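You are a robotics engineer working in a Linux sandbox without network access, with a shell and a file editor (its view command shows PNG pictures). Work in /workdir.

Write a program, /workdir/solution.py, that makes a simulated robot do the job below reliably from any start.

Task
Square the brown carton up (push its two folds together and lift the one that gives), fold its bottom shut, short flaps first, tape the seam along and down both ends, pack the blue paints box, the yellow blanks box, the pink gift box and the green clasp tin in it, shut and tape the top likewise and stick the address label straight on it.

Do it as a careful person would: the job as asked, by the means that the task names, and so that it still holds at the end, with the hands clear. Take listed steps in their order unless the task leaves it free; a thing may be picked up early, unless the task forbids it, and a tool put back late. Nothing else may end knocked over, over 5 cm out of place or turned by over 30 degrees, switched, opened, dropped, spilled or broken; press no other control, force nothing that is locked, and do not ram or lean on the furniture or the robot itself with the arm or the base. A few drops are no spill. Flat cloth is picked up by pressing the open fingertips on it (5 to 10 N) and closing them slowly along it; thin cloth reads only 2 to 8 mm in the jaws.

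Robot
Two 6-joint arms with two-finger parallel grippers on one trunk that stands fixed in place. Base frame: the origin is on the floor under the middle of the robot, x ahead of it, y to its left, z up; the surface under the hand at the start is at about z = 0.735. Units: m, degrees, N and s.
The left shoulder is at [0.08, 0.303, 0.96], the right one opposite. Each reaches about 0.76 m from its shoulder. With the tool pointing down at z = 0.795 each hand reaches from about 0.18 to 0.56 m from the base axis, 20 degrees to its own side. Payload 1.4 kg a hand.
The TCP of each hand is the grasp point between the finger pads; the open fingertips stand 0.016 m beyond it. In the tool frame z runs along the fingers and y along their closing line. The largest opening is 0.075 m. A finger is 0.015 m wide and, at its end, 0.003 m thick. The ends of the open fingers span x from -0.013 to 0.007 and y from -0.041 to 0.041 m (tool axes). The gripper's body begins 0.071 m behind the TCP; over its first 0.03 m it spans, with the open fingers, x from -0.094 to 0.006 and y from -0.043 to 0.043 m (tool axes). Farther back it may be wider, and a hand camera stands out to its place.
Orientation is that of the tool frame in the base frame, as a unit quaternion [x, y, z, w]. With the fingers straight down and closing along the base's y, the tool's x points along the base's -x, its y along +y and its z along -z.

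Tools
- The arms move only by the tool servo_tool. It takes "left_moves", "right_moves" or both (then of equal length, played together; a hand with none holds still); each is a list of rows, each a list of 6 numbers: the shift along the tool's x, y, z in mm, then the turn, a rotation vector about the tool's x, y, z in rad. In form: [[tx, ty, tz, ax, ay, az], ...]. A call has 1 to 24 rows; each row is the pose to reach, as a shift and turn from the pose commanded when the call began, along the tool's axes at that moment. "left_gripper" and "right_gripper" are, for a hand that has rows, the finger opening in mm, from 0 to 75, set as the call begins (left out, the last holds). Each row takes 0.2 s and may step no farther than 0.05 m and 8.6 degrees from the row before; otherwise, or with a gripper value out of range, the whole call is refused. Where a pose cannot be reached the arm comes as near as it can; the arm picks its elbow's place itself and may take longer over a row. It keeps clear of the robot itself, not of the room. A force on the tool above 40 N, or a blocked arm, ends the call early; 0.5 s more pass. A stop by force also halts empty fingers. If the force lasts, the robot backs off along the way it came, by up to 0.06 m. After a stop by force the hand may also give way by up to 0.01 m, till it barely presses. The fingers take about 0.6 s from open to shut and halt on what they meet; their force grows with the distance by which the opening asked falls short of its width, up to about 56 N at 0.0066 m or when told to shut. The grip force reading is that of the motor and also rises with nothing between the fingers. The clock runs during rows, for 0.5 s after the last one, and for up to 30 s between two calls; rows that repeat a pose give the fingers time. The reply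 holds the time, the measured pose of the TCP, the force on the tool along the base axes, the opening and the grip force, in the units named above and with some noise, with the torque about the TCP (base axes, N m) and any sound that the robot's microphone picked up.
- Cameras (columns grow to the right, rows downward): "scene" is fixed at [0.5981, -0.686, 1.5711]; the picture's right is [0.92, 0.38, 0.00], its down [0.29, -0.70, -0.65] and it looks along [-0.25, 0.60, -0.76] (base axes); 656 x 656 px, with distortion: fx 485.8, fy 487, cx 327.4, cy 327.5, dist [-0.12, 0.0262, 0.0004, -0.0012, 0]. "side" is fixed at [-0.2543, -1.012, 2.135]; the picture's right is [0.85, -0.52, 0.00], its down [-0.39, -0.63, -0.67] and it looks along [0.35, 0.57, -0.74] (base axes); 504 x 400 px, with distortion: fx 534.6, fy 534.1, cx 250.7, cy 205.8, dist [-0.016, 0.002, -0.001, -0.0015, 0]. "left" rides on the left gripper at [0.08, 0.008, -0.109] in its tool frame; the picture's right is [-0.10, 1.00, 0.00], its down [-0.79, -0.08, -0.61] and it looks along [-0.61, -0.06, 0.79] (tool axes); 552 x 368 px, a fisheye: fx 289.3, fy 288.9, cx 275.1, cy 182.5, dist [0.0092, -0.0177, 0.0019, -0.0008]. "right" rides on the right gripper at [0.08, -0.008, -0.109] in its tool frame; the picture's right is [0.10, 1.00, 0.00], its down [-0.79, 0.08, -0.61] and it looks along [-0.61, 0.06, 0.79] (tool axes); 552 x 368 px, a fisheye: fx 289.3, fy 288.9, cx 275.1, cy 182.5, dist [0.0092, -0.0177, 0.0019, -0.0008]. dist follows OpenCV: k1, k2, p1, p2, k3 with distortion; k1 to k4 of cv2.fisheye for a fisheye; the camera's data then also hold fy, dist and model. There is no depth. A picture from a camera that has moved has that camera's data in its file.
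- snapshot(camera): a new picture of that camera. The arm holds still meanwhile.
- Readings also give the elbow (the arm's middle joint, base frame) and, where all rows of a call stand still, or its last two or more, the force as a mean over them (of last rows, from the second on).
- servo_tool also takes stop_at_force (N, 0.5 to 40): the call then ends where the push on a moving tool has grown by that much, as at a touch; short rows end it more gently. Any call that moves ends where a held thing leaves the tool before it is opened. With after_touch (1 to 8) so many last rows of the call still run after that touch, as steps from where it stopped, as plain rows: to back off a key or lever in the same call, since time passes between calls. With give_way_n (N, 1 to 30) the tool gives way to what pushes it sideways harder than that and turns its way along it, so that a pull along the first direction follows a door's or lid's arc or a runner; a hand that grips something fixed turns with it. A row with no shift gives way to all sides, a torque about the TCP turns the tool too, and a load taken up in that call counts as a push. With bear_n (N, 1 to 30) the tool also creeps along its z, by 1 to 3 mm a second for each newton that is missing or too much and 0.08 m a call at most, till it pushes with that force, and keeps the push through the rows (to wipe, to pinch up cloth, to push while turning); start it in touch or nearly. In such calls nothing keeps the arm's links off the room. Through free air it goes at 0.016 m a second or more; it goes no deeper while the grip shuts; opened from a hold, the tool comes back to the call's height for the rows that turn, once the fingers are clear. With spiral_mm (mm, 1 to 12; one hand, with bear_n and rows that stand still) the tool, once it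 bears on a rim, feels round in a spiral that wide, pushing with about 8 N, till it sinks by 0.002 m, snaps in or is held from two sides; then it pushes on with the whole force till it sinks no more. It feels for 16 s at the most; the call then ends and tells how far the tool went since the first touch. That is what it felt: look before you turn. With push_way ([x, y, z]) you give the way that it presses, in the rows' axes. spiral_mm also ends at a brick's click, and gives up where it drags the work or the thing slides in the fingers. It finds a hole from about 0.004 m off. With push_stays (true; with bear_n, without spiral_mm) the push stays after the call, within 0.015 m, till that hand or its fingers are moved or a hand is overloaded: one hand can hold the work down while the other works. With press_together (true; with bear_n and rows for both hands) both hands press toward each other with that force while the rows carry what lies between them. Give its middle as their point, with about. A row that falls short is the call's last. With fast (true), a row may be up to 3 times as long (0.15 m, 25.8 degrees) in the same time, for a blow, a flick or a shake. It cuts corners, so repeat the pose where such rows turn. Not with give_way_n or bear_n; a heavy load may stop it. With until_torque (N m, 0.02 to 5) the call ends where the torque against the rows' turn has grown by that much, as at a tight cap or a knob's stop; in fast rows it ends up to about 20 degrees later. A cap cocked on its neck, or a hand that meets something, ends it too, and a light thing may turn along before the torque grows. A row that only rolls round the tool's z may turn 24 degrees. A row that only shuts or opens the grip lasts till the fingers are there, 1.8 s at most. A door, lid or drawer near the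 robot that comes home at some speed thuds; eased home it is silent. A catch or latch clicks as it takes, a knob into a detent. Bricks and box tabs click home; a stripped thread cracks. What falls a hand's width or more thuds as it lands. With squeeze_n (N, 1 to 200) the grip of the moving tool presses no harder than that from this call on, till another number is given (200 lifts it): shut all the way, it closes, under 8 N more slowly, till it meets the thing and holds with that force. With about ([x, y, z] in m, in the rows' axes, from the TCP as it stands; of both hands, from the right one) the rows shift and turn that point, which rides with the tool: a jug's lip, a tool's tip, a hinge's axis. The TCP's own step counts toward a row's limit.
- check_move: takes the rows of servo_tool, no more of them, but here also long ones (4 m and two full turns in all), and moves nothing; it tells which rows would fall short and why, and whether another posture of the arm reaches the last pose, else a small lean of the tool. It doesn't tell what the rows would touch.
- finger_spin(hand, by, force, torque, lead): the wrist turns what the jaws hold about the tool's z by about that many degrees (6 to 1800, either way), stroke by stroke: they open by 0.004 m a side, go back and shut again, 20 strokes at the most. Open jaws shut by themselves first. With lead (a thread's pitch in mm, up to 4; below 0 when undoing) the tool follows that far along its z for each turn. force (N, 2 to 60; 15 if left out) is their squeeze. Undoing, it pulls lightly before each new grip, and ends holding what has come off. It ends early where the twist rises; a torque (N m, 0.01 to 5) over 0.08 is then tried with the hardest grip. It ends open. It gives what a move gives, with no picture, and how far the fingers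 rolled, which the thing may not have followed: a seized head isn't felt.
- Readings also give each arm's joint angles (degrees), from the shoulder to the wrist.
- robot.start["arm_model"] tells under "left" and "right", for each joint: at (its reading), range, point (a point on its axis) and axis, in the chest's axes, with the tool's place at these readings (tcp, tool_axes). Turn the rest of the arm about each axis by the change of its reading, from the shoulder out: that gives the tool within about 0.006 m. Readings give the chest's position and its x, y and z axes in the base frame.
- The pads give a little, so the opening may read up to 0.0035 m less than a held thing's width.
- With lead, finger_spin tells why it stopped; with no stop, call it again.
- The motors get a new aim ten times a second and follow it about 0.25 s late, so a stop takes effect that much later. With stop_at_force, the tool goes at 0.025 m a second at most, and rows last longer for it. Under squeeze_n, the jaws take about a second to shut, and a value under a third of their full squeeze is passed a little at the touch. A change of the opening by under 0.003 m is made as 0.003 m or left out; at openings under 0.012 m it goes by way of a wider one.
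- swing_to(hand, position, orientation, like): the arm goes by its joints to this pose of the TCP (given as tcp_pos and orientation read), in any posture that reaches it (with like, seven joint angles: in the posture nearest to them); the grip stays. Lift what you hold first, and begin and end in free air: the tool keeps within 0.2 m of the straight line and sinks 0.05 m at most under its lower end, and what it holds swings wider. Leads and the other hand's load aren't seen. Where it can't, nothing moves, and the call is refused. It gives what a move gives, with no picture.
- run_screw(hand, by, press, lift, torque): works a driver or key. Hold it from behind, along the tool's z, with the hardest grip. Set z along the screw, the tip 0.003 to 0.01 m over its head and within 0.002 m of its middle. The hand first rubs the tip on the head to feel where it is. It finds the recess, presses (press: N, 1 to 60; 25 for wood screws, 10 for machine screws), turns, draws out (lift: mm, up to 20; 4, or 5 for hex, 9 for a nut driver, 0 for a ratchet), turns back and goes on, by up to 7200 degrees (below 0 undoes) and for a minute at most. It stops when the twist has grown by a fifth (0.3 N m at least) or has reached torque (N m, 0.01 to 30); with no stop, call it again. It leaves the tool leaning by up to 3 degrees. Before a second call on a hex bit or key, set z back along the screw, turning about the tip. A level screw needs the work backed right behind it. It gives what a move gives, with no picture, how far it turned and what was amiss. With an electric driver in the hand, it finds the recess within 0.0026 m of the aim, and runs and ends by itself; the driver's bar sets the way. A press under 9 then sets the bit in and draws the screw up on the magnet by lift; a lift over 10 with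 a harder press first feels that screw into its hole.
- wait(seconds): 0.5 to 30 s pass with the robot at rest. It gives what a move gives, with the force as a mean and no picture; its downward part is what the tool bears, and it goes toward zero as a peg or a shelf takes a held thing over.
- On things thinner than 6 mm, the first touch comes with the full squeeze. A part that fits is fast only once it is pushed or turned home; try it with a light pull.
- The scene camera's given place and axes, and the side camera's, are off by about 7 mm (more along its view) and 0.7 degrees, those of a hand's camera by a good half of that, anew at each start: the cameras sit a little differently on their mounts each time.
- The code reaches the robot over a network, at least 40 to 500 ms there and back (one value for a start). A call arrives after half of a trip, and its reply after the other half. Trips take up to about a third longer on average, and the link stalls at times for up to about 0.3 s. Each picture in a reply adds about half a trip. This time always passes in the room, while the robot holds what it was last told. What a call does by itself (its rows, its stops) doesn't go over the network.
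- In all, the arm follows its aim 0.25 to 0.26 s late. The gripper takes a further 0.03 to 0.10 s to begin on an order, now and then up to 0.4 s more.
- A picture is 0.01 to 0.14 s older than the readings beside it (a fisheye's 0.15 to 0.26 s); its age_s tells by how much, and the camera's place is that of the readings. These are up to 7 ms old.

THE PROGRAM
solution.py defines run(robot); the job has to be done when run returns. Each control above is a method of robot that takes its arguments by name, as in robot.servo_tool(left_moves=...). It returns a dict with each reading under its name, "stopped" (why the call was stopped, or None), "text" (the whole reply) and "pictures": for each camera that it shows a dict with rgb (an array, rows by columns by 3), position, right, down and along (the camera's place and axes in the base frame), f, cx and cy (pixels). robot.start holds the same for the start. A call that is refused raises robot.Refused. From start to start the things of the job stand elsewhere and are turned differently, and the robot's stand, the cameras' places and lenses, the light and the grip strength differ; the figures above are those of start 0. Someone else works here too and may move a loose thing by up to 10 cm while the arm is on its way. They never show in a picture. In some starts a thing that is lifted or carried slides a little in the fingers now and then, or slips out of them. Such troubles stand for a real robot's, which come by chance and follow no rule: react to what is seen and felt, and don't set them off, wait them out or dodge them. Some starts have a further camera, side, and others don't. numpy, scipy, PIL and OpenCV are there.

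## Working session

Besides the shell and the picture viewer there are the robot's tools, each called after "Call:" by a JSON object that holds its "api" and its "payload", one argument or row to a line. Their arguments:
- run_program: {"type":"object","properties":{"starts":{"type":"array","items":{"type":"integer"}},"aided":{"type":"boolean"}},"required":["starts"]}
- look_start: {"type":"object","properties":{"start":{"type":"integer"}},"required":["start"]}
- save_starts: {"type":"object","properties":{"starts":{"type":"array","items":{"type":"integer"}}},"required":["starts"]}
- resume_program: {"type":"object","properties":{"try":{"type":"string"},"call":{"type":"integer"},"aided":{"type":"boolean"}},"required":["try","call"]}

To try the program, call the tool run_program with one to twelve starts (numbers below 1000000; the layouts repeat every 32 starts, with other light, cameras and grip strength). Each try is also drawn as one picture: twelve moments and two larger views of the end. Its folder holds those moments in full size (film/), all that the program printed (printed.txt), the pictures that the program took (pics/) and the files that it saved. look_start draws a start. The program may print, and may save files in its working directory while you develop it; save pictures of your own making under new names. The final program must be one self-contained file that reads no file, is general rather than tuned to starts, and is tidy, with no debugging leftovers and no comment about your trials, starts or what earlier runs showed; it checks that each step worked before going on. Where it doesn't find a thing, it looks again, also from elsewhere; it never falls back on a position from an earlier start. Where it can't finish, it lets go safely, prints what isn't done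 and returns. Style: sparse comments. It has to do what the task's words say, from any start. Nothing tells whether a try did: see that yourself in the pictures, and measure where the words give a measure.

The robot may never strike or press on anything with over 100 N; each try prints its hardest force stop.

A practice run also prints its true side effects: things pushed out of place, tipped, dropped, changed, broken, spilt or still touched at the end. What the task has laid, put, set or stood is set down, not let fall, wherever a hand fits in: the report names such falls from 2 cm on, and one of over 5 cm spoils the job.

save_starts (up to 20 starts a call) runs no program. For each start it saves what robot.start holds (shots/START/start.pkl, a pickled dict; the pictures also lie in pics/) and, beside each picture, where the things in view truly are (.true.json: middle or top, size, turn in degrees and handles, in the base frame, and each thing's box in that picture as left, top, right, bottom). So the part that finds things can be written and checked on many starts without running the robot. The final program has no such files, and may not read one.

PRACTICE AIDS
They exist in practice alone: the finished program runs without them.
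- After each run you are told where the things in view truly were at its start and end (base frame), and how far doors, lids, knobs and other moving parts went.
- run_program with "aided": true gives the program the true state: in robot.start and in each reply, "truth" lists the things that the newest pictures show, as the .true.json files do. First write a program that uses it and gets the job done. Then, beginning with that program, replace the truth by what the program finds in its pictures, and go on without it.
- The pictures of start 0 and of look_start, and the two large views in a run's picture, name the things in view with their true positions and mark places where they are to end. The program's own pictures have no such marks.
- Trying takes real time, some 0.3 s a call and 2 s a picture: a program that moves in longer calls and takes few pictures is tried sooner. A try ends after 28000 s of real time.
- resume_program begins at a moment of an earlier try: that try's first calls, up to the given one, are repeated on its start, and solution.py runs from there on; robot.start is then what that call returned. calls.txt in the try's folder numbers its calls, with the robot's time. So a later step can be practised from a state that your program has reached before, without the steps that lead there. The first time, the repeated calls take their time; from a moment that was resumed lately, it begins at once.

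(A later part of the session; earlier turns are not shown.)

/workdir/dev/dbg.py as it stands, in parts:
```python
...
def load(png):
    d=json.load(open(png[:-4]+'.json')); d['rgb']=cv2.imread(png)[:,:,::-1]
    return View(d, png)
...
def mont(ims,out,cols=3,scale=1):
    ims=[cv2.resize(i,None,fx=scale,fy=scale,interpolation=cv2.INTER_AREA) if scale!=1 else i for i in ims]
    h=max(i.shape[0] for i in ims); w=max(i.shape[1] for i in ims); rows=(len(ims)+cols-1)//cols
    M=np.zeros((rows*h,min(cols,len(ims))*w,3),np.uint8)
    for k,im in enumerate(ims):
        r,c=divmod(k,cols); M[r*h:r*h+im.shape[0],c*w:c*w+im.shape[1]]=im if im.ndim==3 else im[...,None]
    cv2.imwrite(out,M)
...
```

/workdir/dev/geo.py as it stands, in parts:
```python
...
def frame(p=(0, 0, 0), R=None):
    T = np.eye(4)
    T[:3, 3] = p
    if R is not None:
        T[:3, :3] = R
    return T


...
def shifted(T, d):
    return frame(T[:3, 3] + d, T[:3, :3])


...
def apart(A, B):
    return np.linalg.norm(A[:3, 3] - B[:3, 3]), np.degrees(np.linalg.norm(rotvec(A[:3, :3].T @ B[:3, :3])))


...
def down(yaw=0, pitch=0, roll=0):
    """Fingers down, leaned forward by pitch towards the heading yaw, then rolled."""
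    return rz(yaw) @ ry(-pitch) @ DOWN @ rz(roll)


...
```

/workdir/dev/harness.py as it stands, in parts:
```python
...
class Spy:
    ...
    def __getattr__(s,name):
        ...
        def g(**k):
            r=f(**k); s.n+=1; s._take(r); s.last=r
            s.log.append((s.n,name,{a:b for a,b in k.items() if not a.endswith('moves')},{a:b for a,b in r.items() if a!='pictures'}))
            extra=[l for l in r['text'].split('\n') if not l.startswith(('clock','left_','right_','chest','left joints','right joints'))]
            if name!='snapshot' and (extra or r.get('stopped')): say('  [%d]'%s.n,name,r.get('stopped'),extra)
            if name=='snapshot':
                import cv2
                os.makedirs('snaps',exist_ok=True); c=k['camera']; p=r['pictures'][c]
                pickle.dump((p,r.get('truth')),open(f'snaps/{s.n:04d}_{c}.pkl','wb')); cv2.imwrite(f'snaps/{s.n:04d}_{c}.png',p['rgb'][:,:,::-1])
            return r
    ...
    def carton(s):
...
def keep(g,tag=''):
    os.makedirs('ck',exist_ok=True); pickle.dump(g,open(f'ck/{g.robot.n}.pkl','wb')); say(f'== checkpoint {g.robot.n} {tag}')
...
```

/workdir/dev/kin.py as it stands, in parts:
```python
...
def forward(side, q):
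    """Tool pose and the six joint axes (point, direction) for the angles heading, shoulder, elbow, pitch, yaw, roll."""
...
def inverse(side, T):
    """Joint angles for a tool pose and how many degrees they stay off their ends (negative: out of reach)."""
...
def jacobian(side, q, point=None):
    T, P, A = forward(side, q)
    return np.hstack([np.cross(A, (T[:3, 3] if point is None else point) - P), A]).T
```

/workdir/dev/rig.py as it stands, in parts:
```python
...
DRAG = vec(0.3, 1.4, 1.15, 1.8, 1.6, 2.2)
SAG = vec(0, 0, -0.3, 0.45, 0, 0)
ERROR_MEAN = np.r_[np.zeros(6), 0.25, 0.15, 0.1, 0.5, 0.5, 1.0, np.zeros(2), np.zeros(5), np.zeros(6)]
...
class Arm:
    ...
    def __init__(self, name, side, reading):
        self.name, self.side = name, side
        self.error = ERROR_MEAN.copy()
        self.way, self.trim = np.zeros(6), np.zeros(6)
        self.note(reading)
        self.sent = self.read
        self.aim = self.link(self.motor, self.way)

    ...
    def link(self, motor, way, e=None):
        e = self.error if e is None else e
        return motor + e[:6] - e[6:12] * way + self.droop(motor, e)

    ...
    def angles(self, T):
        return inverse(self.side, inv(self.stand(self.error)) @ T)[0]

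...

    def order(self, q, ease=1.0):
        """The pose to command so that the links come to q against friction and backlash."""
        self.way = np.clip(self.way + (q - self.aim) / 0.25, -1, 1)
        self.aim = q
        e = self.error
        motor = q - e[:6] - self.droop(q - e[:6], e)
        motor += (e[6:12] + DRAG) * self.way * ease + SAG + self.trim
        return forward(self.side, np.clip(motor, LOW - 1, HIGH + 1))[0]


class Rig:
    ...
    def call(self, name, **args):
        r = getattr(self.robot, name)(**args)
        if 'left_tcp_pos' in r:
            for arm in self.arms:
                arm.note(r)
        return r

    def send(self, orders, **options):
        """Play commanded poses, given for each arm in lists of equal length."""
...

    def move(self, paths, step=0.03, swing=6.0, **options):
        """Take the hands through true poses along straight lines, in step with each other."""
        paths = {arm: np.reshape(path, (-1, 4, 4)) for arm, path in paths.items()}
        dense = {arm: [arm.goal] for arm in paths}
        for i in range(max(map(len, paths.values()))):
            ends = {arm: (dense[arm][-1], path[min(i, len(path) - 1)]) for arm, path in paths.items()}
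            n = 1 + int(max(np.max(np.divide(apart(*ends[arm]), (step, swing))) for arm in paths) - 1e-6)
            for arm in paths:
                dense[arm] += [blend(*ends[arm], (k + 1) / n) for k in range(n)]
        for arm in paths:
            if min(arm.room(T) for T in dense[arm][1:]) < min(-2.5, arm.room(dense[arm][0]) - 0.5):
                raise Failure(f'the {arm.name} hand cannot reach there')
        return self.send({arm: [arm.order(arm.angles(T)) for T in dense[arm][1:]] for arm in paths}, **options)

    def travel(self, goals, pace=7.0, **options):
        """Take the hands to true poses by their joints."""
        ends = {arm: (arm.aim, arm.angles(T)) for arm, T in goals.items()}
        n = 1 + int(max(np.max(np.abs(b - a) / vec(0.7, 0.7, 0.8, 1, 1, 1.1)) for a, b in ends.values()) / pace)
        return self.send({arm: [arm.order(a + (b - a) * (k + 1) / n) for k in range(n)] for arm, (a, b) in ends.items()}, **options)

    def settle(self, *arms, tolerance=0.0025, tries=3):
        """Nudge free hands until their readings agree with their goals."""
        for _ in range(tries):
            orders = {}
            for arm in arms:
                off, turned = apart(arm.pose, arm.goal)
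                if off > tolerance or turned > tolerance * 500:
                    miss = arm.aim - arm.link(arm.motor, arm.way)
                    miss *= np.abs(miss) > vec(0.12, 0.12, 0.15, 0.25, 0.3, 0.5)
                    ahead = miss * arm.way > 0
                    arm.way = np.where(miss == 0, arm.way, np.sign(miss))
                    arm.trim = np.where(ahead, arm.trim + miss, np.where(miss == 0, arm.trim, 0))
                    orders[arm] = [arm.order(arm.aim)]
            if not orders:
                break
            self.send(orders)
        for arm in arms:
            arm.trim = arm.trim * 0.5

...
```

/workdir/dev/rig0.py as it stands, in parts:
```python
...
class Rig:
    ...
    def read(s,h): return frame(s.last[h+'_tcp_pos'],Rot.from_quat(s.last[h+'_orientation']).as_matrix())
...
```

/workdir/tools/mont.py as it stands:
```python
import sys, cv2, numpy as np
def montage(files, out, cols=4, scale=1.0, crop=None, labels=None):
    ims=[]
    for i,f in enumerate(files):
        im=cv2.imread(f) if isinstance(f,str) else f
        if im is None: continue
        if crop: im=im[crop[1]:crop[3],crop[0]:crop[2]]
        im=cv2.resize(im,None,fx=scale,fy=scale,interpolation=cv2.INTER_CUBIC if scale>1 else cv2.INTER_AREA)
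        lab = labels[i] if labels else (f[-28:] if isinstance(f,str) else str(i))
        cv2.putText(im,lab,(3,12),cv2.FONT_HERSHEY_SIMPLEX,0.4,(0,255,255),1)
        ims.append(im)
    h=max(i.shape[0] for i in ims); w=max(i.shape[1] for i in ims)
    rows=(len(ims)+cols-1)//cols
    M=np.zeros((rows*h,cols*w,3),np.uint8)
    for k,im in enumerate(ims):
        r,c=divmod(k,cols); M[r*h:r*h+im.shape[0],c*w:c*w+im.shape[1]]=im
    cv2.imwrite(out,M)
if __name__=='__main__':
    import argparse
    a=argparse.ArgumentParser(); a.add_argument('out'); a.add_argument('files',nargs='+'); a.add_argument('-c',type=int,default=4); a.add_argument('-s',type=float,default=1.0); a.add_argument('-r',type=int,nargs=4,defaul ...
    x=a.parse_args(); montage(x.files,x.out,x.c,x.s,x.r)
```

Call:
{"api": "run_program", "payload": {
  "starts": [10],
  "aided": true
}}

```text
start 10: the program ran to its end; ended at 24 s after 20 calls; force stops 0; side effects: none; picture: runs/005_start10/film.png
truly, at the start (base frame, m): brown carton middle [0.423, 0.124, 0.737], turned -90.0 degrees; blue paints box middle [0.332, 0.482, 0.754], turned -51.0 degrees; brown carton inside top [0.378, 0.124, 0.813], turned -90.0 degrees; yellow blanks box middle [0.291, 0.311, 0.752], turned 64.0 degrees; pink gift box middle [0.424, 0.381, 0.749], turned 3.0 degrees; green clasp tin middle [0.391, -0.422, 0.752], turned -113.0 degrees; address label middle [0.558, 0.384, 0.81], turned -90.0 degrees; brown carton back bottom flap middle [0.334, -0.026, 0.746], turned to 0.0 degrees (shut 90.0, open 0.0); brown carton back wall middle [0.423, -0.026, 0.746], turned to 178.0 degrees (shut 90.0, open 0.0); brown carton right wall middle [0.423, -0.061, 0.739], turned to 2.0 degrees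 (shut 90.0, open 0.0); brown carton front bottom flap middle [0.334, 0.124, 0.737], turned to 0.0 degrees (shut 90.0, open 0.0); brown carton left bottom flap middle [0.338, 0.159, 0.743], turned to 0.0 degrees (shut 90.0, open 0.0); brown carton back top flap middle [0.512, -0.026, 0.746], turned to 0.0 degrees (shut 90.0, open 0.0); brown carton left wall middle [0.423, 0.159, 0.743], turned to 2.0 degrees (shut 90.0, open 0.0); red tape gun middle [0.446, -0.252, 0.764], turned 2.0 degrees; brown carton front top flap middle [0.512, 0.124, 0.737], turned to 0.0 degrees (shut 90.0, open 0.0)
truly, at the end (base frame, m): brown carton middle [0.423, 0.124, 0.737], turned -90.0 degrees; blue paints box middle [0.332, 0.482, 0.754], turned -51.0 degrees; brown carton inside top [0.378, 0.124, 0.813], turned -90.0 degrees; yellow blanks box middle [0.291, 0.311, 0.752], turned 64.0 degrees; pink gift box middle [0.424, 0.381, 0.749], turned 3.0 degrees; green clasp tin middle [0.391, -0.422, 0.752], turned -113.0 degrees; address label middle [0.558, 0.384, 0.81], turned -90.0 degrees; brown carton left wall middle [0.423, 0.159, 0.743], turned to 2.0 degrees (shut 90.0, open 0.0); red tape gun middle [0.446, -0.252, 0.764], turned 2.0 degrees; brown carton right wall middle [0.423, -0.061, 0.739], turned to 2.0 degrees (shut 90.0, open 0.0); brown carton left bottom flap middle [0.338, 0.159, 0.743], turned to 0.0 degrees (shut 90.0, open 0.0); brown carton left top flap middle [0.508, 0.159, 0.743], turned to 0.0 degrees (shut 90.0, open 0.0); brown carton right bottom flap middle [0.338, -0.061, 0.739], turned to -0.0 degrees (shut 90.0, open 0.0); brown carton back wall middle [0.423, -0.026, 0.746], turned to 178.0 degrees (shut 90.0, open 0.0); brown carton front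 bottom flap middle [0.334, 0.124, 0.737], turned to 0.0 degrees (shut 90.0, open 0.0); brown carton back top flap middle [0.512, -0.026, 0.746], turned to 0.0 degrees (shut 90.0, open 0.0)
truly, parts that move: brown carton back bottom flap turns from 90 (shut) to 0 (open) degrees: 0 at the start, 0 to 0 on the way, 0 at the end; brown carton back wall turns from 90 (shut) to 0 (open) degrees: 178 at the start, 178 to 178 on the way, 178 at the end; brown carton right wall turns from 90 (shut) to 0 (open) degrees: 2 at the start, 2 to 2 on the way, 2 at the end; brown carton front bottom flap turns from 90 (shut) to 0 (open) degrees: 0 at the start, 0 to 0 on the way, 0 at the end; brown carton left bottom flap turns from 90 (shut) to 0 (open) degrees: 0 at the start, 0 to 0 on the way, 0 at the end; brown carton back top flap turns from 90 (shut) to 0 (open) degrees: 0 at the start, 0 to 0 on the way, 0 at the end; brown carton left wall turns from 90 (shut) to 0 (open) degrees: 2 at the start, 2 to 2 on the way, 2 at the end; brown carton front top flap turns from 90 (shut) to 0 (open) degrees: 0 at the start, 0 to 0 on the way, 0 at the end
```

```bash
cd /workdir; cat runs/005_start10/log.txt; python3 tools/mont.py v/a.png runs/005_start10/snaps/*.png -c 3 -s 1.1
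```

```text
1 a left miss mm [ 3.6 -2.   0.1] dq [-0.2 -0.1  0.2 -1.3 -0.3  0.6] F [-3.8 -1.4 -1.1]
1 a right miss mm [ 4.  -0.7  0.8] dq [ 0.1  0.3 -0.8  0.  -0.8 -1.6] F [-4.9 -3.8 -1.3]
4 a left miss mm [ 2.5 -0.2  0.5] dq [ 0.1 -0.   0.1 -0.5 -0.4  1.4] F [ 4.5 -0.1  0.5]
4 a right miss mm [ 2.2 -0.7  1.1] dq [ 0.1 -0.3  0.  -0.2 -1.   0.8] F [6.6 3.3 0.1]
6 b right miss mm [ 3.6 -1.9 -0.2] dq [-0.1  0.   0.1 -0.5 -1.1  0.2] F [ 5.3  4.2 -0.3]
9 b right miss mm [2.8 1.1 0.1] dq [-0.   0.  -0.1 -0.5 -0.2 -0.7] F [4.5 4.  1. ]
14 c left miss mm [-2.7  2.7 -2.7] dq [ 0.1  0.3  0.1  0.   0.7 -1.3] F [0.8 0.7 1.4]
14 c right miss mm [-2.2 -0.6  1.1] dq [-0.2 -0.4  0.5  0.3  0.4 -1.4] F [-0.7 -1.8  3.4]
17 c left miss mm [-3.   1.9 -0.2] dq [ 0.1  0.  -0.1  0.8  0.4 -0.5] F [ 0.  -0.1 -2.3]
17 c right miss mm [-1.5  1.1  1.5] dq [ 0.2 -0.1 -0.3  1.   0.1 -0.7] F [-0.7 -0.5 10.6]
== checkpoint 20 
real time 32
```

View /workdir/v/a.png

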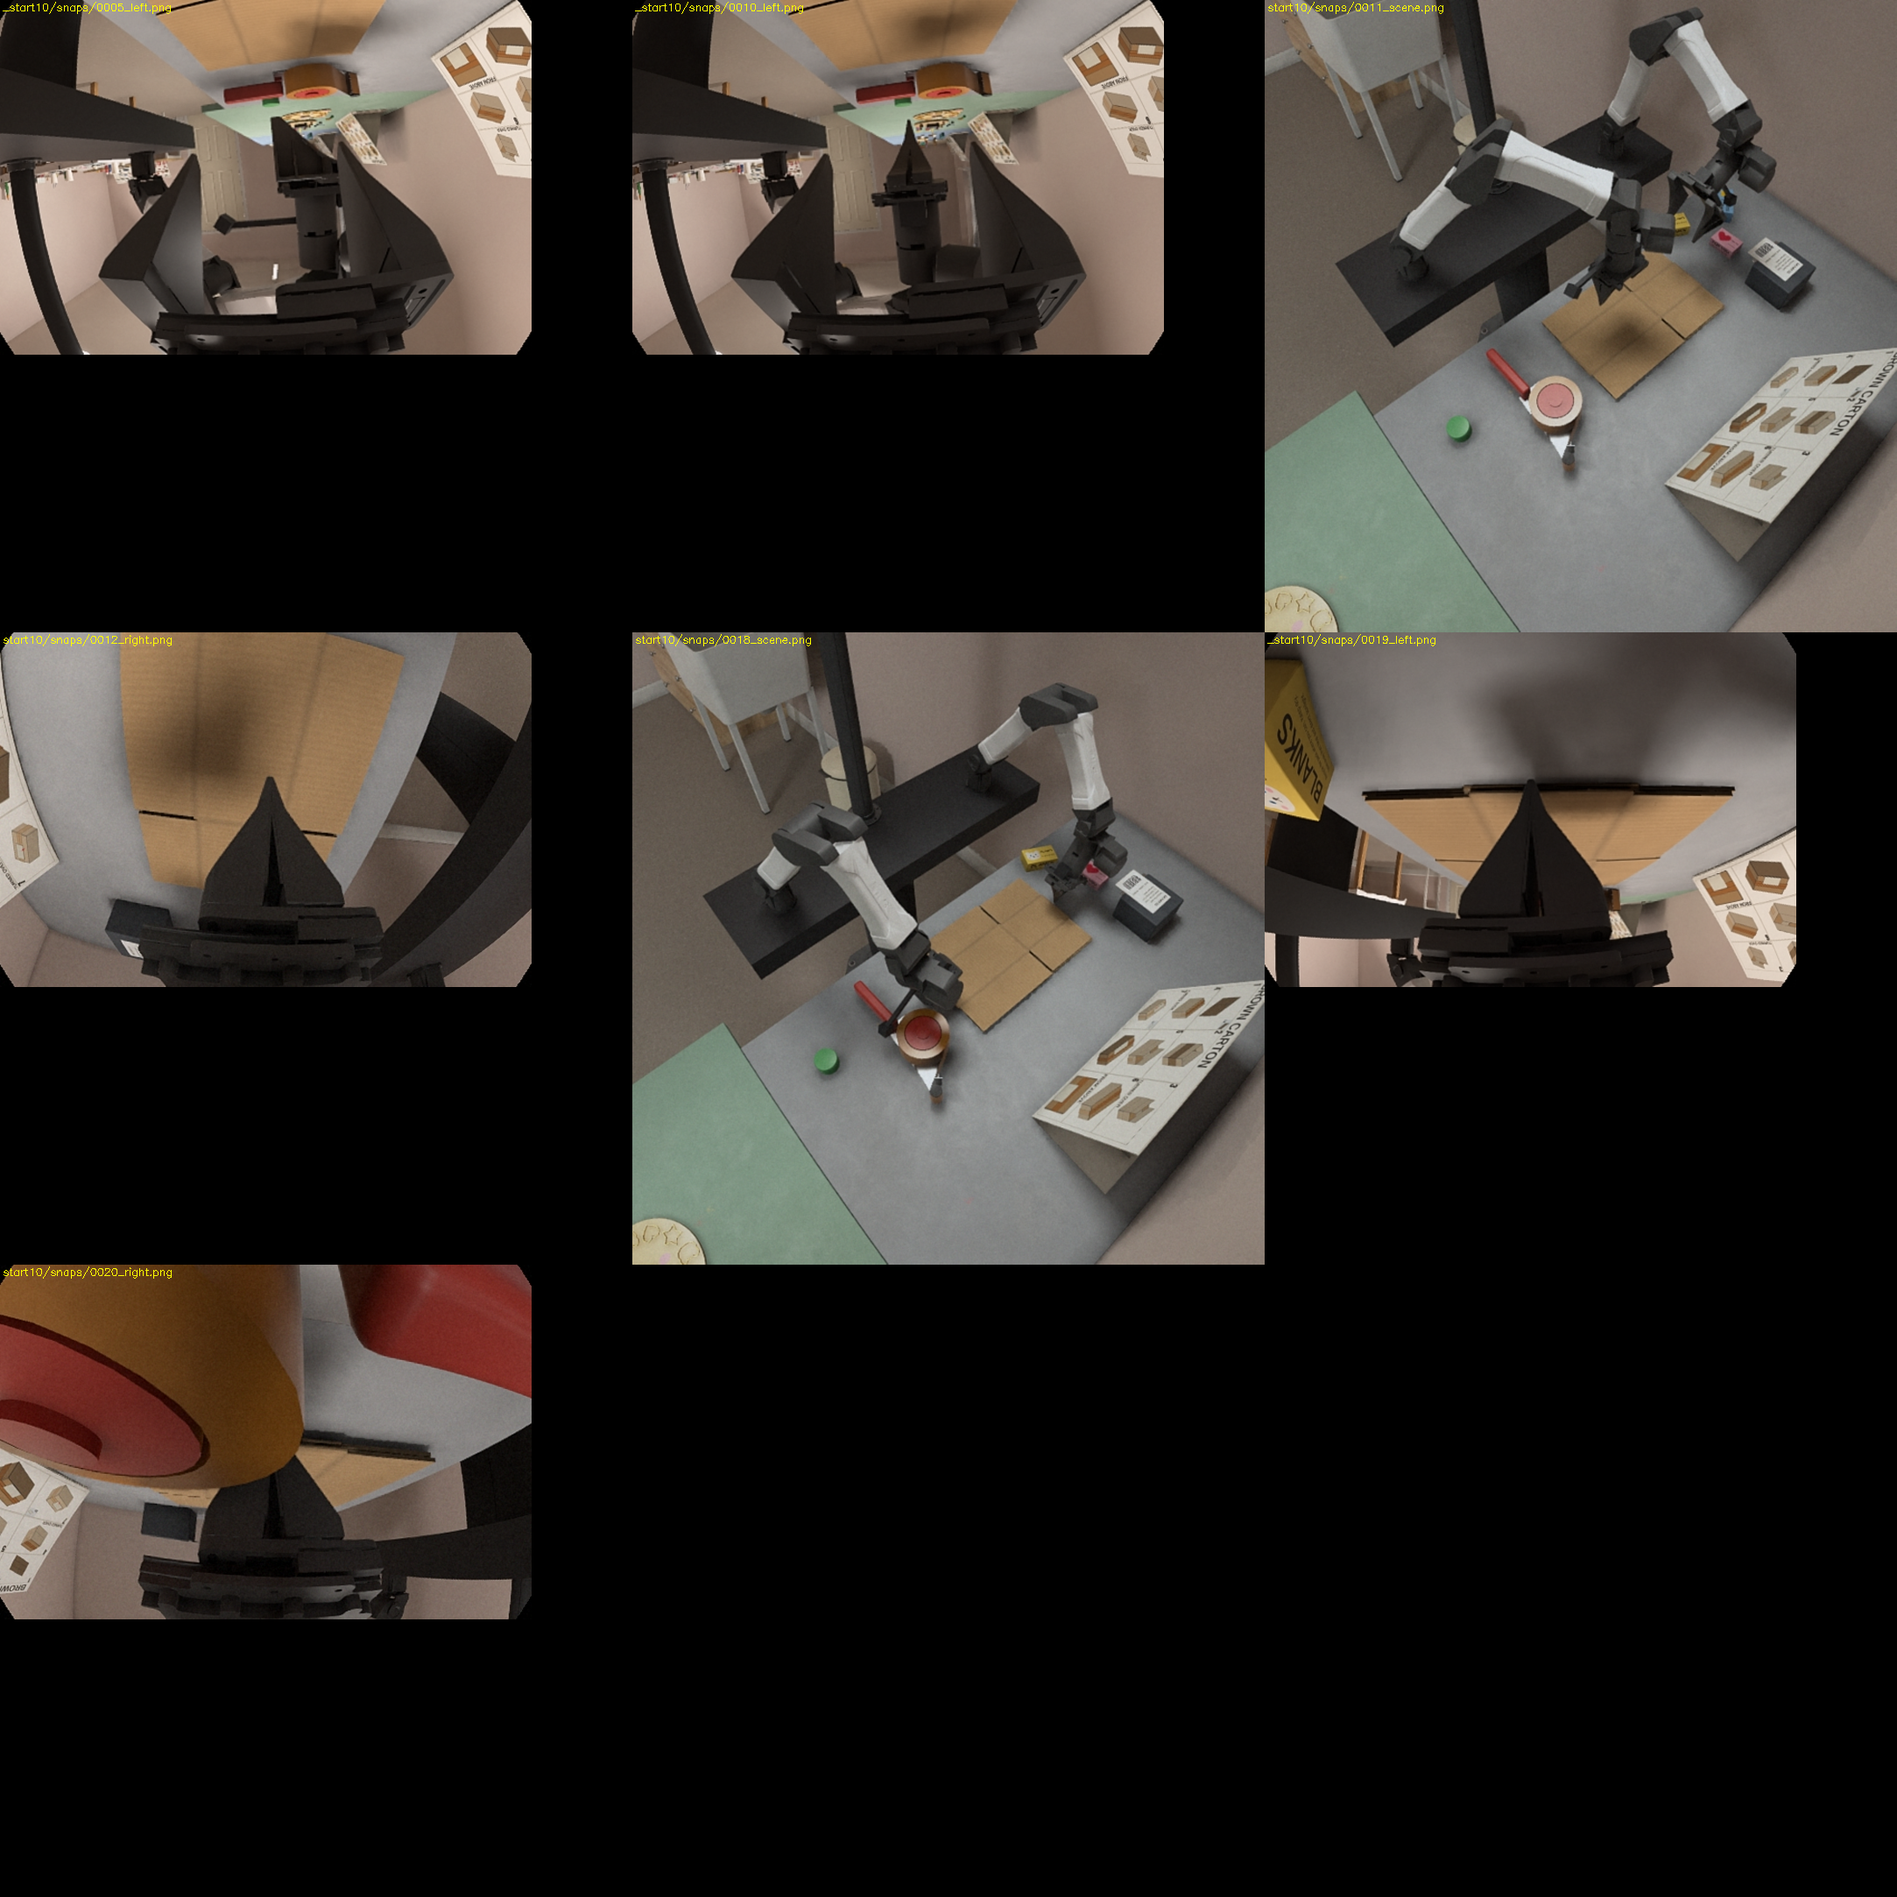

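```bash
cd /workdir; cat > dev/ex.py <<'E'
from rig import *; from harness import *
def fresh(robot,s=10):
    g=Rig(Spy(robot)); cal=pickle.load(open('/workdir/dev/cal.pkl','rb'))
    for a in g.arms: a.error=cal[s,a.name]; a.aim=a.link(a.motor,a.way)
    return g
def rep(g,t,*arms):
    for a in arms: say(g.robot.n,t,a.name[0],'miss',((a.pose-a.goal)[:3,3]*1000).round(0),'dq',(a.link(a.motor,a.way)-a.aim).round(1),'F',a.force,'w',a.width)
def snap(g,c='scene',t=''):
    g.call('snapshot',camera=c); say(g.robot.n,t,g.robot.carton())
def tip(p,R,o=(-0.003,0,0.016)): return frame(vec(*p)-R@vec(*o),R)
E
cat > solution.py <<'E'
import sys; sys.path.insert(0,'/workdir/dev')
from ex import *
@guarded
def run(robot):
    g=fresh(robot); L,R=g.arms
    RL=rx(-25)@down(0); RR=rx(22)@down(10)
    TL=tip((0.423,0.245,0.737),RL); TR=tip((0.423,-0.15,0.737),RR)
    g.travel({L:shifted(TL,(0,0,0.08)),R:shifted(TR,(0,0,0.08))},left_gripper=0,right_gripper=0)
    g.move({L:TL,R:TR},step=0.015); rep(g,'c',L,R); keep(g)
    g.move({L:shifted(TL,(0,-.008,0)),R:shifted(TR,(0,.022,0))},step=0.005); rep(g,'push',L,R); snap(g)
    th0=2
    for th in (12,30,60,90):
        P=[tip((0.423,0.014-0.15*np.cos(t)+0.012,0.737+0.15*np.sin(t)-0.005*np.cos(t)),RR) for t in np.radians(np.linspace(th0,th,5))]; th0=th
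        g.move({R:P},step=0.008); rep(g,th,L,R); snap(g); keep(g)
E
```

```text
(no output)
```

Call:
{"api": "run_program", "payload": {
  "starts": [10],
  "aided": true
}}

```text
start 10: the program ran to its end; ended at 19 s after 12 calls; force stops 0; side effects: order right is still touched; order left is still touched; picture: runs/006_start10/film.png
truly, at the start (base frame, m): brown carton middle [0.423, 0.124, 0.737], turned -90.0 degrees; blue paints box middle [0.332, 0.482, 0.754], turned -51.0 degrees; brown carton inside top [0.378, 0.124, 0.813], turned -90.0 degrees; yellow blanks box middle [0.291, 0.311, 0.752], turned 64.0 degrees; pink gift box middle [0.424, 0.381, 0.749], turned 3.0 degrees; green clasp tin middle [0.391, -0.422, 0.752], turned -113.0 degrees; address label middle [0.558, 0.384, 0.81], turned -90.0 degrees; brown carton back bottom flap middle [0.334, -0.026, 0.746], turned to 0.0 degrees (shut 90.0, open 0.0); brown carton back wall middle [0.423, -0.026, 0.746], turned to 178.0 degrees (shut 90.0, open 0.0); brown carton right wall middle [0.423, -0.061, 0.739], turned to 2.0 degrees (shut 90.0, open 0.0); brown carton front bottom flap middle [0.334, 0.124, 0.737], turned to 0.0 degrees (shut 90.0, open 0.0); brown carton left bottom flap middle [0.338, 0.159, 0.743], turned to 0.0 degrees (shut 90.0, open 0.0); brown carton back top flap middle [0.512, -0.026, 0.746], turned to 0.0 degrees (shut 90.0, open 0.0); brown carton left wall middle [0.423, 0.159, 0.743], turned to 2.0 degrees (shut 90.0, open 0.0); red tape gun middle [0.446, -0.252, 0.764], turned 2.0 degrees; brown carton front top flap middle [0.512, 0.124, 0.737], turned to 0.0 degrees (shut 90.0, open 0.0)
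truly, at the end (base frame, m): brown carton middle [0.423, 0.139, 0.783], turned -90.0 degrees; blue paints box middle [0.332, 0.482, 0.754], turned -51.0 degrees; brown carton inside top [0.378, 0.171, 0.852], turned -90.0 degrees; yellow blanks box middle [0.291, 0.311, 0.752], turned 64.0 degrees; pink gift box middle [0.424, 0.381, 0.749], turned 3.0 degrees; green clasp tin middle [0.391, -0.422, 0.752], turned -113.0 degrees; address label middle [0.558, 0.384, 0.81], turned -90.0 degrees; brown carton left wall middle [0.423, 0.173, 0.774], turned to 2.0 degrees (shut 90.0, open 0.0); brown carton right wall middle [0.423, -0.029, 0.862], turned to 2.0 degrees (shut 90.0, open 0.0); brown carton left bottom flap middle [0.338, 0.173, 0.774], turned to 0.0 degrees (shut 90.0, open 0.0); brown carton back wall middle [0.423, 0.006, 0.853], turned to 178.0 degrees (shut 90.0, open 0.0); brown carton left top flap middle [0.508, 0.174, 0.774], turned to 0.0 degrees (shut 90.0, open 0.0); brown carton right bottom flap middle [0.338, -0.029, 0.862], turned to -0.0 degrees (shut 90.0, open 0.0); brown carton right top flap middle [0.508, -0.028, 0.862], turned to -0.0 degrees (shut 90.0, open 0.0); brown carton front bottom flap middle [0.334, 0.138, 0.782], turned to 0.0 degrees (shut 90.0, open 0.0); brown carton front top flap middle [0.512, 0.139, 0.783], turned to 0.0 degrees (shut 90.0, open 0.0)
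truly, parts that move: brown carton back bottom flap turns from 90 (shut) to 0 (open) degrees: 0 at the start, 0 to 0 on the way, 0 at the end; brown carton back wall turns from 90 (shut) to 0 (open) degrees: 178 at the start, 178 to 178 on the way, 178 at the end; brown carton right wall turns from 90 (shut) to 0 (open) degrees: 2 at the start, 2 to 2 on the way, 2 at the end; brown carton front bottom flap turns from 90 (shut) to 0 (open) degrees: 0 at the start, 0 to 0 on the way, 0 at the end; brown carton left bottom flap turns from 90 (shut) to 0 (open) degrees: 0 at the start, 0 to 0 on the way, 0 at the end; brown carton back top flap turns from 90 (shut) to 0 (open) degrees: 0 at the start, 0 to 0 on the way, 0 at the end; brown carton left wall turns from 90 (shut) to 0 (open) degrees: 2 at the start, 2 to 2 on the way, 2 at the end; brown carton front top flap turns from 90 (shut) to 0 (open) degrees: 0 at the start, 0 to 0 on the way, 0 at the end
```

```bash
cd /workdir; cat > tools/last.sh <<'E'
#!/bin/bash
# usage: last.sh [cols scale x0 y0 x1 y1]
cd /workdir; d=$(ls -d runs/* | sort -V | tail -1); echo $d; cat $d/log.txt | cut -c1-260 | tail -${TAIL:-60}
f=$(ls $d/snaps/*${CAM}.png 2>/dev/null | tail -${N:-12})
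[ -n "$f" ] && python3 tools/mont.py v/a.png $f -c ${1:-4} -s ${2:-0.6} ${3:+-r $3 $4 $5 $6}
E
chmod +x tools/last.sh; tools/last.sh 3 1.2 200 120 560 420
```

```text
runs/006_start10
2 c l miss [-2. -3. -1.] dq [ 0.1  0.2  0.3 -0.2 -0.8 -1.4] F [0.1 1.2 0.8] w 0.0
2 c r miss [-2. -0.  0.] dq [-0.1 -0.   0.2  0.2  0.5 -1.4] F [ 0.5 -2.3  6.2] w 0.0
== checkpoint 2 
3 push l miss [-0.  3. -2.] dq [ 0.8  0.4 -0.  -0.1 -0.6 -0.8] F [1.2 4.8 2.6] w 0.0
3 push r miss [  4. -10.   1.] dq [-1.3 -0.  -0.4  0.9 -1.1  0.9] F [-5.4 -5.8  4. ] w 0.0
4  C[0.424, 0.124, 0.737] y-89 t0 bbfk=0 btfk=0 bwk=178 fbf=0 ftf=0 in[0.38, 0.123, 0.813] y-89 lbf=0 ltf=0 lw=2 rw=2
5 12 l miss [-1.  3. -2.] dq [ 0.8  0.4  0.1 -0.1 -0.5 -0.8] F [1.2 3.2 2.6] w 0.0
5 12 r miss [ -3. -15.  -6.] dq [-1.   0.8 -0.1  1.8 -2.8  1. ] F [ 1.3 -4.6 -3.3] w 0.0
6  C[0.42, 0.123, 0.742] y-91 t3 bbfk=0 btfk=0 bwk=178 fbf=0 in[0.376, 0.128, 0.819] y-91 lbf=0 ltf=0 lw=2 rw=2
== checkpoint 6 
7 30 l miss [-1.  4. -2.] dq [ 0.8  0.4  0.1 -0.1 -0.3 -0.8] F [1.8 5.4 2.4] w 0.0
7 30 r miss [ -4. -24.  -6.] dq [-1.4  0.3  0.2  2.9 -4.7  0.6] F [ 0.6 -5.3 -2.3] w 0.0
8  C[0.42, 0.125, 0.755] y-91 t10 bbfk=0 btfk=0 bwk=178 fbf=0 in[0.376, 0.139, 0.831] y-91 lbf=0 ltf=0 lw=2 rtf=-0 rw=2
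== checkpoint 8 
9 60 l miss [-0.  6. -4.] dq [ 0.8  0.4  0.1 -0.3  0.6 -0.8] F [1.8 5.7 2.8] w 0.0
9 60 r miss [ -2. -56.  -7.] dq [-3.3 -0.6  0.8  6.4 -9.5 -1.1] F [ -4.9 -14.1   2.5] w 0.0
10  C[0.421, 0.132, 0.772] y-91 t19 bbfk=0 bwk=178 fbf=0 ftf=0 in[0.376, 0.158, 0.845] y-91 lbf=0 ltf=0 lw=2 rbf=-0 rtf=-0 rw=2
== checkpoint 10 
11 90 l miss [-0.  8. -3.] dq [ 1.   0.3  0.1 -0.2  0.9 -0.7] F [1.5 6.6 5.4] w 0.0
11 90 r miss [   8. -107.    5.] dq [ -5.9  -1.6  -0.8  14.7 -17.   -3.2] F [ -4.6 -24.8   7.6] w 0.0
12  C[0.423, 0.139, 0.783] y-90 t25 bwk=178 fbf=0 ftf=0 in[0.378, 0.17, 0.852] y-90 lbf=0 ltf=0 lw=2 rbf=-0 rtf=-0 rw=2
== checkpoint 12 
real time 20
```

View /workdir/v/a.png

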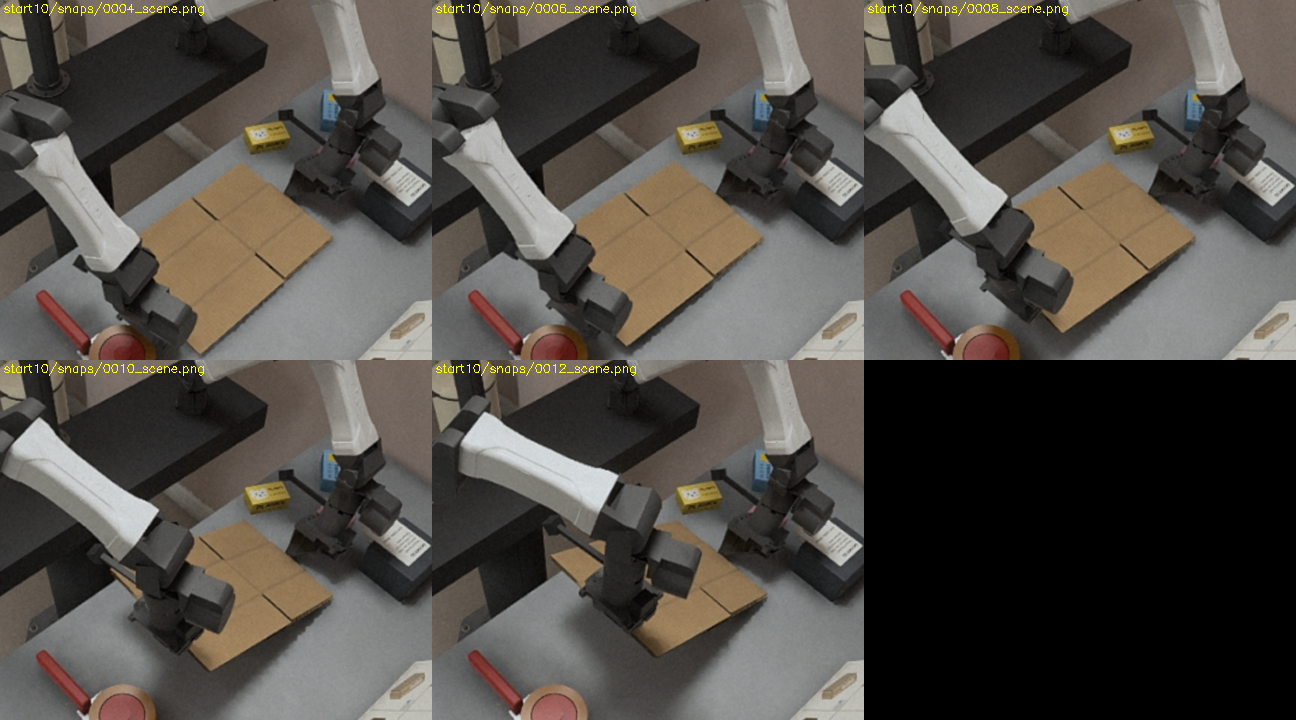

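```bash
cd /workdir; python3 - <<'E'
s=open('dev/rig.py').read()
s=s.replace("SAG = vec(","STIFF = np.radians(vec(80, 80, 80, 10, 10, 10))\nSAG = vec(")
s=s.replace("        self.way, self.trim = np.zeros(6), np.zeros(6)\n","        self.way, self.trim = np.zeros(6), np.zeros(6)\n        self.push, self.contact = np.zeros(3), vec(0, 0, 0.016)\n")
s=s.replace('''    def order(self, q, ease=1.0):
        """The pose to command so that the links come to q against friction and backlash."""
''','''    def order(self, q, push=None, ease=1.0):
        """The pose to command so that the links come to q against friction and backlash, and push with that force."""
        self.push = self.push if push is None else push
''')
s=s.replace("        return forward(self.side, np.clip(motor","        motor += self.lever(q).T @ self.push / STIFF\n        return forward(self.side, np.clip(motor")
s=s.replace("    def order(self",'''    def lever(self, q):
        return jacobian(self.side, q, at(forward(self.side, q)[0], self.contact))[:3]

    @property
    def pressing(self):
        """The force that the hand puts on what it touches, reckoned from how far the joints are held back."""
        torque = (inverse(self.side, self.sent)[0] - self.motor - SAG - DRAG * self.way) * STIFF
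        weight = 1 / (DRAG * STIFF + 0.1)
        return np.linalg.lstsq(self.lever(self.motor).T * weight[:, None], torque * weight, rcond=None)[0]

    def order(self''')
s=s.replace("def move(self, paths, step=0.03, swing=6.0, **options):","def move(self, paths, step=0.03, swing=6.0, push=None, rows=1, **options):")
s=s.replace("n = 1 + int(max(np.max(np.divide(apart(*ends[arm]), (step, swing))) for arm in paths) - 1e-6)","n = max(rows, 1 + int(max(np.max(np.divide(apart(*ends[arm]), (step, swing))) for arm in paths) - 1e-6))")
s=s.replace("""        return self.send({arm: [arm.order(arm.angles(T)) for T in dense[arm][1:]] for arm in paths}, **options)""",
"""        orders = {}
        for arm in paths:
            forces = np.linspace(arm.push, (push or {}).get(arm, arm.push), len(dense[arm]))
            orders[arm] = [arm.order(arm.angles(T), F) for T, F in zip(dense[arm][1:], forces[1:])]
        return self.send(orders, **options)""")
open('dev/rig.py','w').write(s)
s=open('dev/ex.py').read()
s=s.replace("'F',a.force,","'F',a.force,'P',a.pressing.round(1),")
open('dev/ex.py','w').write(s)
E
cat > solution.py <<'E'
import sys; sys.path.insert(0,'/workdir/dev')
from ex import *
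@guarded
def run(robot):
    g=fresh(robot); L,R=g.arms
    RL=rx(-42)@down(0); RR=rx(15)@down(10)
    TL=tip((0.423,0.248,0.736),RL); TR=tip((0.423,-0.15,0.738),RR)
    g.travel({L:shifted(TL,(0,0,0.08)),R:shifted(TR,(0,0,0.08))},left_gripper=0,right_gripper=0)
    g.move({L:TL,R:TR},step=0.015); rep(g,'c',L,R); keep(g)
    TL=shifted(TL,(0,-.011,0)); TR=shifted(TR,(0,.012,0))
    g.move({L:TL,R:TR},step=0.005,push={L:vec(0,-5,-3),R:vec(0,5,0)}); rep(g,'push',L,R); snap(g); snap(g,'left'); keep(g)
    TR=shifted(TR,(0,0,.015))
    g.move({L:TL,R:TR},step=0.005); rep(g,'lift',L,R); snap(g)
    for F in (12,20,28):
        g.move({L:TL,R:TR},rows=5,push={L:vec(0,-F,-4),R:vec(0,F,0)}); rep(g,F,L,R); snap(g); keep(g)
    snap(g,'left'); snap(g,'right')
E
```

```text
(no output)
```

Call:
{"api": "run_program", "payload": {
  "starts": [10],
  "aided": true
}}

```text
start 10: the program ran to its end; ended at 15 s after 15 calls; force stops 0; side effects: order is still touched; order right is still touched; picture: runs/007_start10/film.png
truly, at the start (base frame, m): brown carton middle [0.423, 0.124, 0.737], turned -90.0 degrees; blue paints box middle [0.332, 0.482, 0.754], turned -51.0 degrees; brown carton inside top [0.378, 0.124, 0.813], turned -90.0 degrees; yellow blanks box middle [0.291, 0.311, 0.752], turned 64.0 degrees; pink gift box middle [0.424, 0.381, 0.749], turned 3.0 degrees; green clasp tin middle [0.391, -0.422, 0.752], turned -113.0 degrees; address label middle [0.558, 0.384, 0.81], turned -90.0 degrees; brown carton back bottom flap middle [0.334, -0.026, 0.746], turned to 0.0 degrees (shut 90.0, open 0.0); brown carton back wall middle [0.423, -0.026, 0.746], turned to 178.0 degrees (shut 90.0, open 0.0); brown carton right wall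 middle [0.423, -0.061, 0.739], turned to 2.0 degrees (shut 90.0, open 0.0); brown carton front bottom flap middle [0.334, 0.124, 0.737], turned to 0.0 degrees (shut 90.0, open 0.0); brown carton left bottom flap middle [0.338, 0.159, 0.743], turned to 0.0 degrees (shut 90.0, open 0.0); brown carton back top flap middle [0.512, -0.026, 0.746], turned to 0.0 degrees (shut 90.0, open 0.0); brown carton left wall middle [0.423, 0.159, 0.743], turned to 2.0 degrees (shut 90.0, open 0.0); red tape gun middle [0.446, -0.252, 0.764], turned 2.0 degrees; brown carton front top flap middle [0.512, 0.124, 0.737], turned to 0.0 degrees (shut 90.0, open 0.0)
truly, at the end (base frame, m): brown carton middle [0.417, 0.124, 0.742], turned -89.0 degrees; blue paints box middle [0.332, 0.482, 0.754], turned -51.0 degrees; brown carton inside top [0.372, 0.127, 0.819], turned -89.0 degrees; yellow blanks box middle [0.291, 0.311, 0.752], turned 64.0 degrees; pink gift box middle [0.424, 0.381, 0.749], turned 3.0 degrees; green clasp tin middle [0.391, -0.422, 0.752], turned -113.0 degrees; address label middle [0.558, 0.384, 0.81], turned -90.0 degrees; brown carton right wall middle [0.419, -0.061, 0.754], turned to 2.0 degrees (shut 90.0, open 0.0); brown carton left wall middle [0.416, 0.159, 0.747], turned to 2.0 degrees (shut 90.0, open 0.0); brown carton right bottom flap middle [0.334, -0.062, 0.754], turned to -0.0 degrees (shut 90.0, open 0.0); brown carton left top flap middle [0.501, 0.16, 0.747], turned to 0.0 degrees (shut 90.0, open 0.0); brown carton back wall middle [0.419, -0.025, 0.759], turned to 178.0 degrees (shut 90.0, open 0.0); red tape gun middle [0.446, -0.252, 0.764], turned 2.0 degrees; brown carton left bottom flap middle [0.331, 0.158, 0.747], turned to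 0.0 degrees (shut 90.0, open 0.0); brown carton back bottom flap middle [0.33, -0.027, 0.759], turned to 0.0 degrees (shut 90.0, open 0.0); brown carton front top flap middle [0.506, 0.125, 0.743], turned to 0.0 degrees (shut 90.0, open 0.0)
truly, parts that move: brown carton back bottom flap turns from 90 (shut) to 0 (open) degrees: 0 at the start, 0 to 0 on the way, 0 at the end; brown carton back wall turns from 90 (shut) to 0 (open) degrees: 178 at the start, 178 to 178 on the way, 178 at the end; brown carton right wall turns from 90 (shut) to 0 (open) degrees: 2 at the start, 2 to 2 on the way, 2 at the end; brown carton front bottom flap turns from 90 (shut) to 0 (open) degrees: 0 at the start, 0 to 0 on the way, 0 at the end; brown carton left bottom flap turns from 90 (shut) to 0 (open) degrees: 0 at the start, 0 to 0 on the way, 0 at the end; brown carton back top flap turns from 90 (shut) to 0 (open) degrees: 0 at the start, 0 to 0 on the way, 0 at the end; brown carton left wall turns from 90 (shut) to 0 (open) degrees: 2 at the start, 2 to 2 on the way, 2 at the end; brown carton front top flap turns from 90 (shut) to 0 (open) degrees: 0 at the start, 0 to 0 on the way, 0 at the end
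```

```bash
cd /workdir; N=4 tools/last.sh 4 0.7
```

```text
runs/007_start10
2 c l miss [-1. -2. -1.] dq [-0.2  0.3  0.1  0.  -0.7  1.5] F [-0.8  1.5  2. ] P [0.  0.7 0.4] w 0.0
2 c r miss [-2. -0. -1.] dq [-0.   0.   0.4 -0.1  0.6 -1.4] F [-0.6 -0.7  2.5] P [ 0.1 -0.   0.2] w 0.0
== checkpoint 2 
3 push l miss [-2.  2. -4.] dq [ 0.7  0.5  0.5 -0.7 -0.6 -0.4] F [ 3.1  9.6 -0.4] P [-0.2 -7.2 -4.4] w 0.0
3 push r miss [5. 0. 0.] dq [-0.6  0.1 -0.1 -0.9  0.6  1.2] F [-5.  -8.6  0.3] P [-0.8  6.  -1.4] w 0.0
4  C[0.421, 0.124, 0.737] y-88 t0 bbfk=0 btfk=0 bwk=178 fbf=0 ftf=0 in[0.377, 0.123, 0.814] y-88 lbf=0 ltf=0 lw=2 rw=2
5  C[0.421, 0.124, 0.737] y-88 t0 bbfk=0 btfk=0 bwk=178 ftf=0 in[0.377, 0.123, 0.814] y-88 lbf=0 ltf=0 lw=2 rw=2
== checkpoint 5 
6 lift l miss [-1.  2. -3.] dq [ 0.7  0.4  0.5 -0.9 -0.5 -0.7] F [ 2.6  7.8 -1.2] P [-0.3 -7.1 -4.3] w 0.0
6 lift r miss [-1.  0. -1.] dq [-0.3  0.5 -0.4  0.6  0.5  1.5] F [-0.3 -6.2 -2.9] P [ 0.1  5.5 -1. ] w 0.0
7  C[0.417, 0.124, 0.741] y-90 t2 bbfk=0 btfk=0 bwk=178 ftf=0 in[0.372, 0.127, 0.818] y-90 lbf=0 ltf=0 lw=2 rw=2
8 12 l miss [ 0.  0. -3.] dq [ 0.4  0.3  0.6 -1.3 -0.7 -0.8] F [ 2.  13.9  1.3] P [ -0.5 -13.   -4.4] w 0.0
8 12 r miss [-1.  3.  2.] dq [-0.1  0.4 -0.8  1.1  0.7  1.8] F [  0.4 -13.1  -2.2] P [ 0.5 11.8 -1.2] w 0.0
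9  C[0.417, 0.124, 0.742] y-90 t3 bbfk=0 btfk=0 bwk=178 ftf=0 in[0.372, 0.127, 0.818] y-90 lbf=0 ltf=0 lw=2 rw=2
== checkpoint 9 
10 20 l miss [ 0. -2. -2.] dq [ 0.2  0.3  0.6 -1.4 -1.  -0.9] F [ 1.  22.4  0.1] P [ -0.5 -20.2  -3.8] w 0.0
10 20 r miss [1. 6. 3.] dq [ 0.1  0.3 -0.9  0.7  1.   2.1] F [  1.3 -20.   -2.3] P [ 0.4 18.7 -0.4] w 0.0
11  C[0.417, 0.124, 0.742] y-90 t3 bbfk=0 btfk=0 bwk=178 ftf=0 in[0.372, 0.127, 0.819] y-90 lbf=0 ltf=0 lw=2 rw=2
== checkpoint 11 
12 28 l miss [ 1. -4. -2.] dq [-0.   0.3  0.7 -1.7 -1.3 -1.1] F [ 0.7 28.6 -1.2] P [ -0.7 -27.4  -3.1] w 0.0
12 28 r miss [3. 9. 4.] dq [ 0.3  0.1 -0.9  0.1  1.2  2.4] F [ -0.8 -26.7  -2.2] P [ 0.2 25.5  0.7] w 0.0
13  C[0.417, 0.124, 0.742] y-89 t3 bbfk=0 btfk=0 bwk=178 ftf=0 in[0.372, 0.127, 0.819] y-89 lbf=0 ltf=0 lw=2 rtf=-0 rw=2
== checkpoint 13 
14  C[0.417, 0.124, 0.742] y-89 t3 bbfk=0 btfk=0 bwk=178 ftf=0 in[0.372, 0.127, 0.819] y-89 lbf=0 ltf=0 lw=2 rtf=-0 rw=2
15  C[0.417, 0.124, 0.742] y-89 t3 bbfk=0 bwk=178 ftf=0 in[0.372, 0.127, 0.819] y-89 lbf=0 ltf=0 lw=2 rbf=-0 rtf=-0 rw=2
real time 19
```

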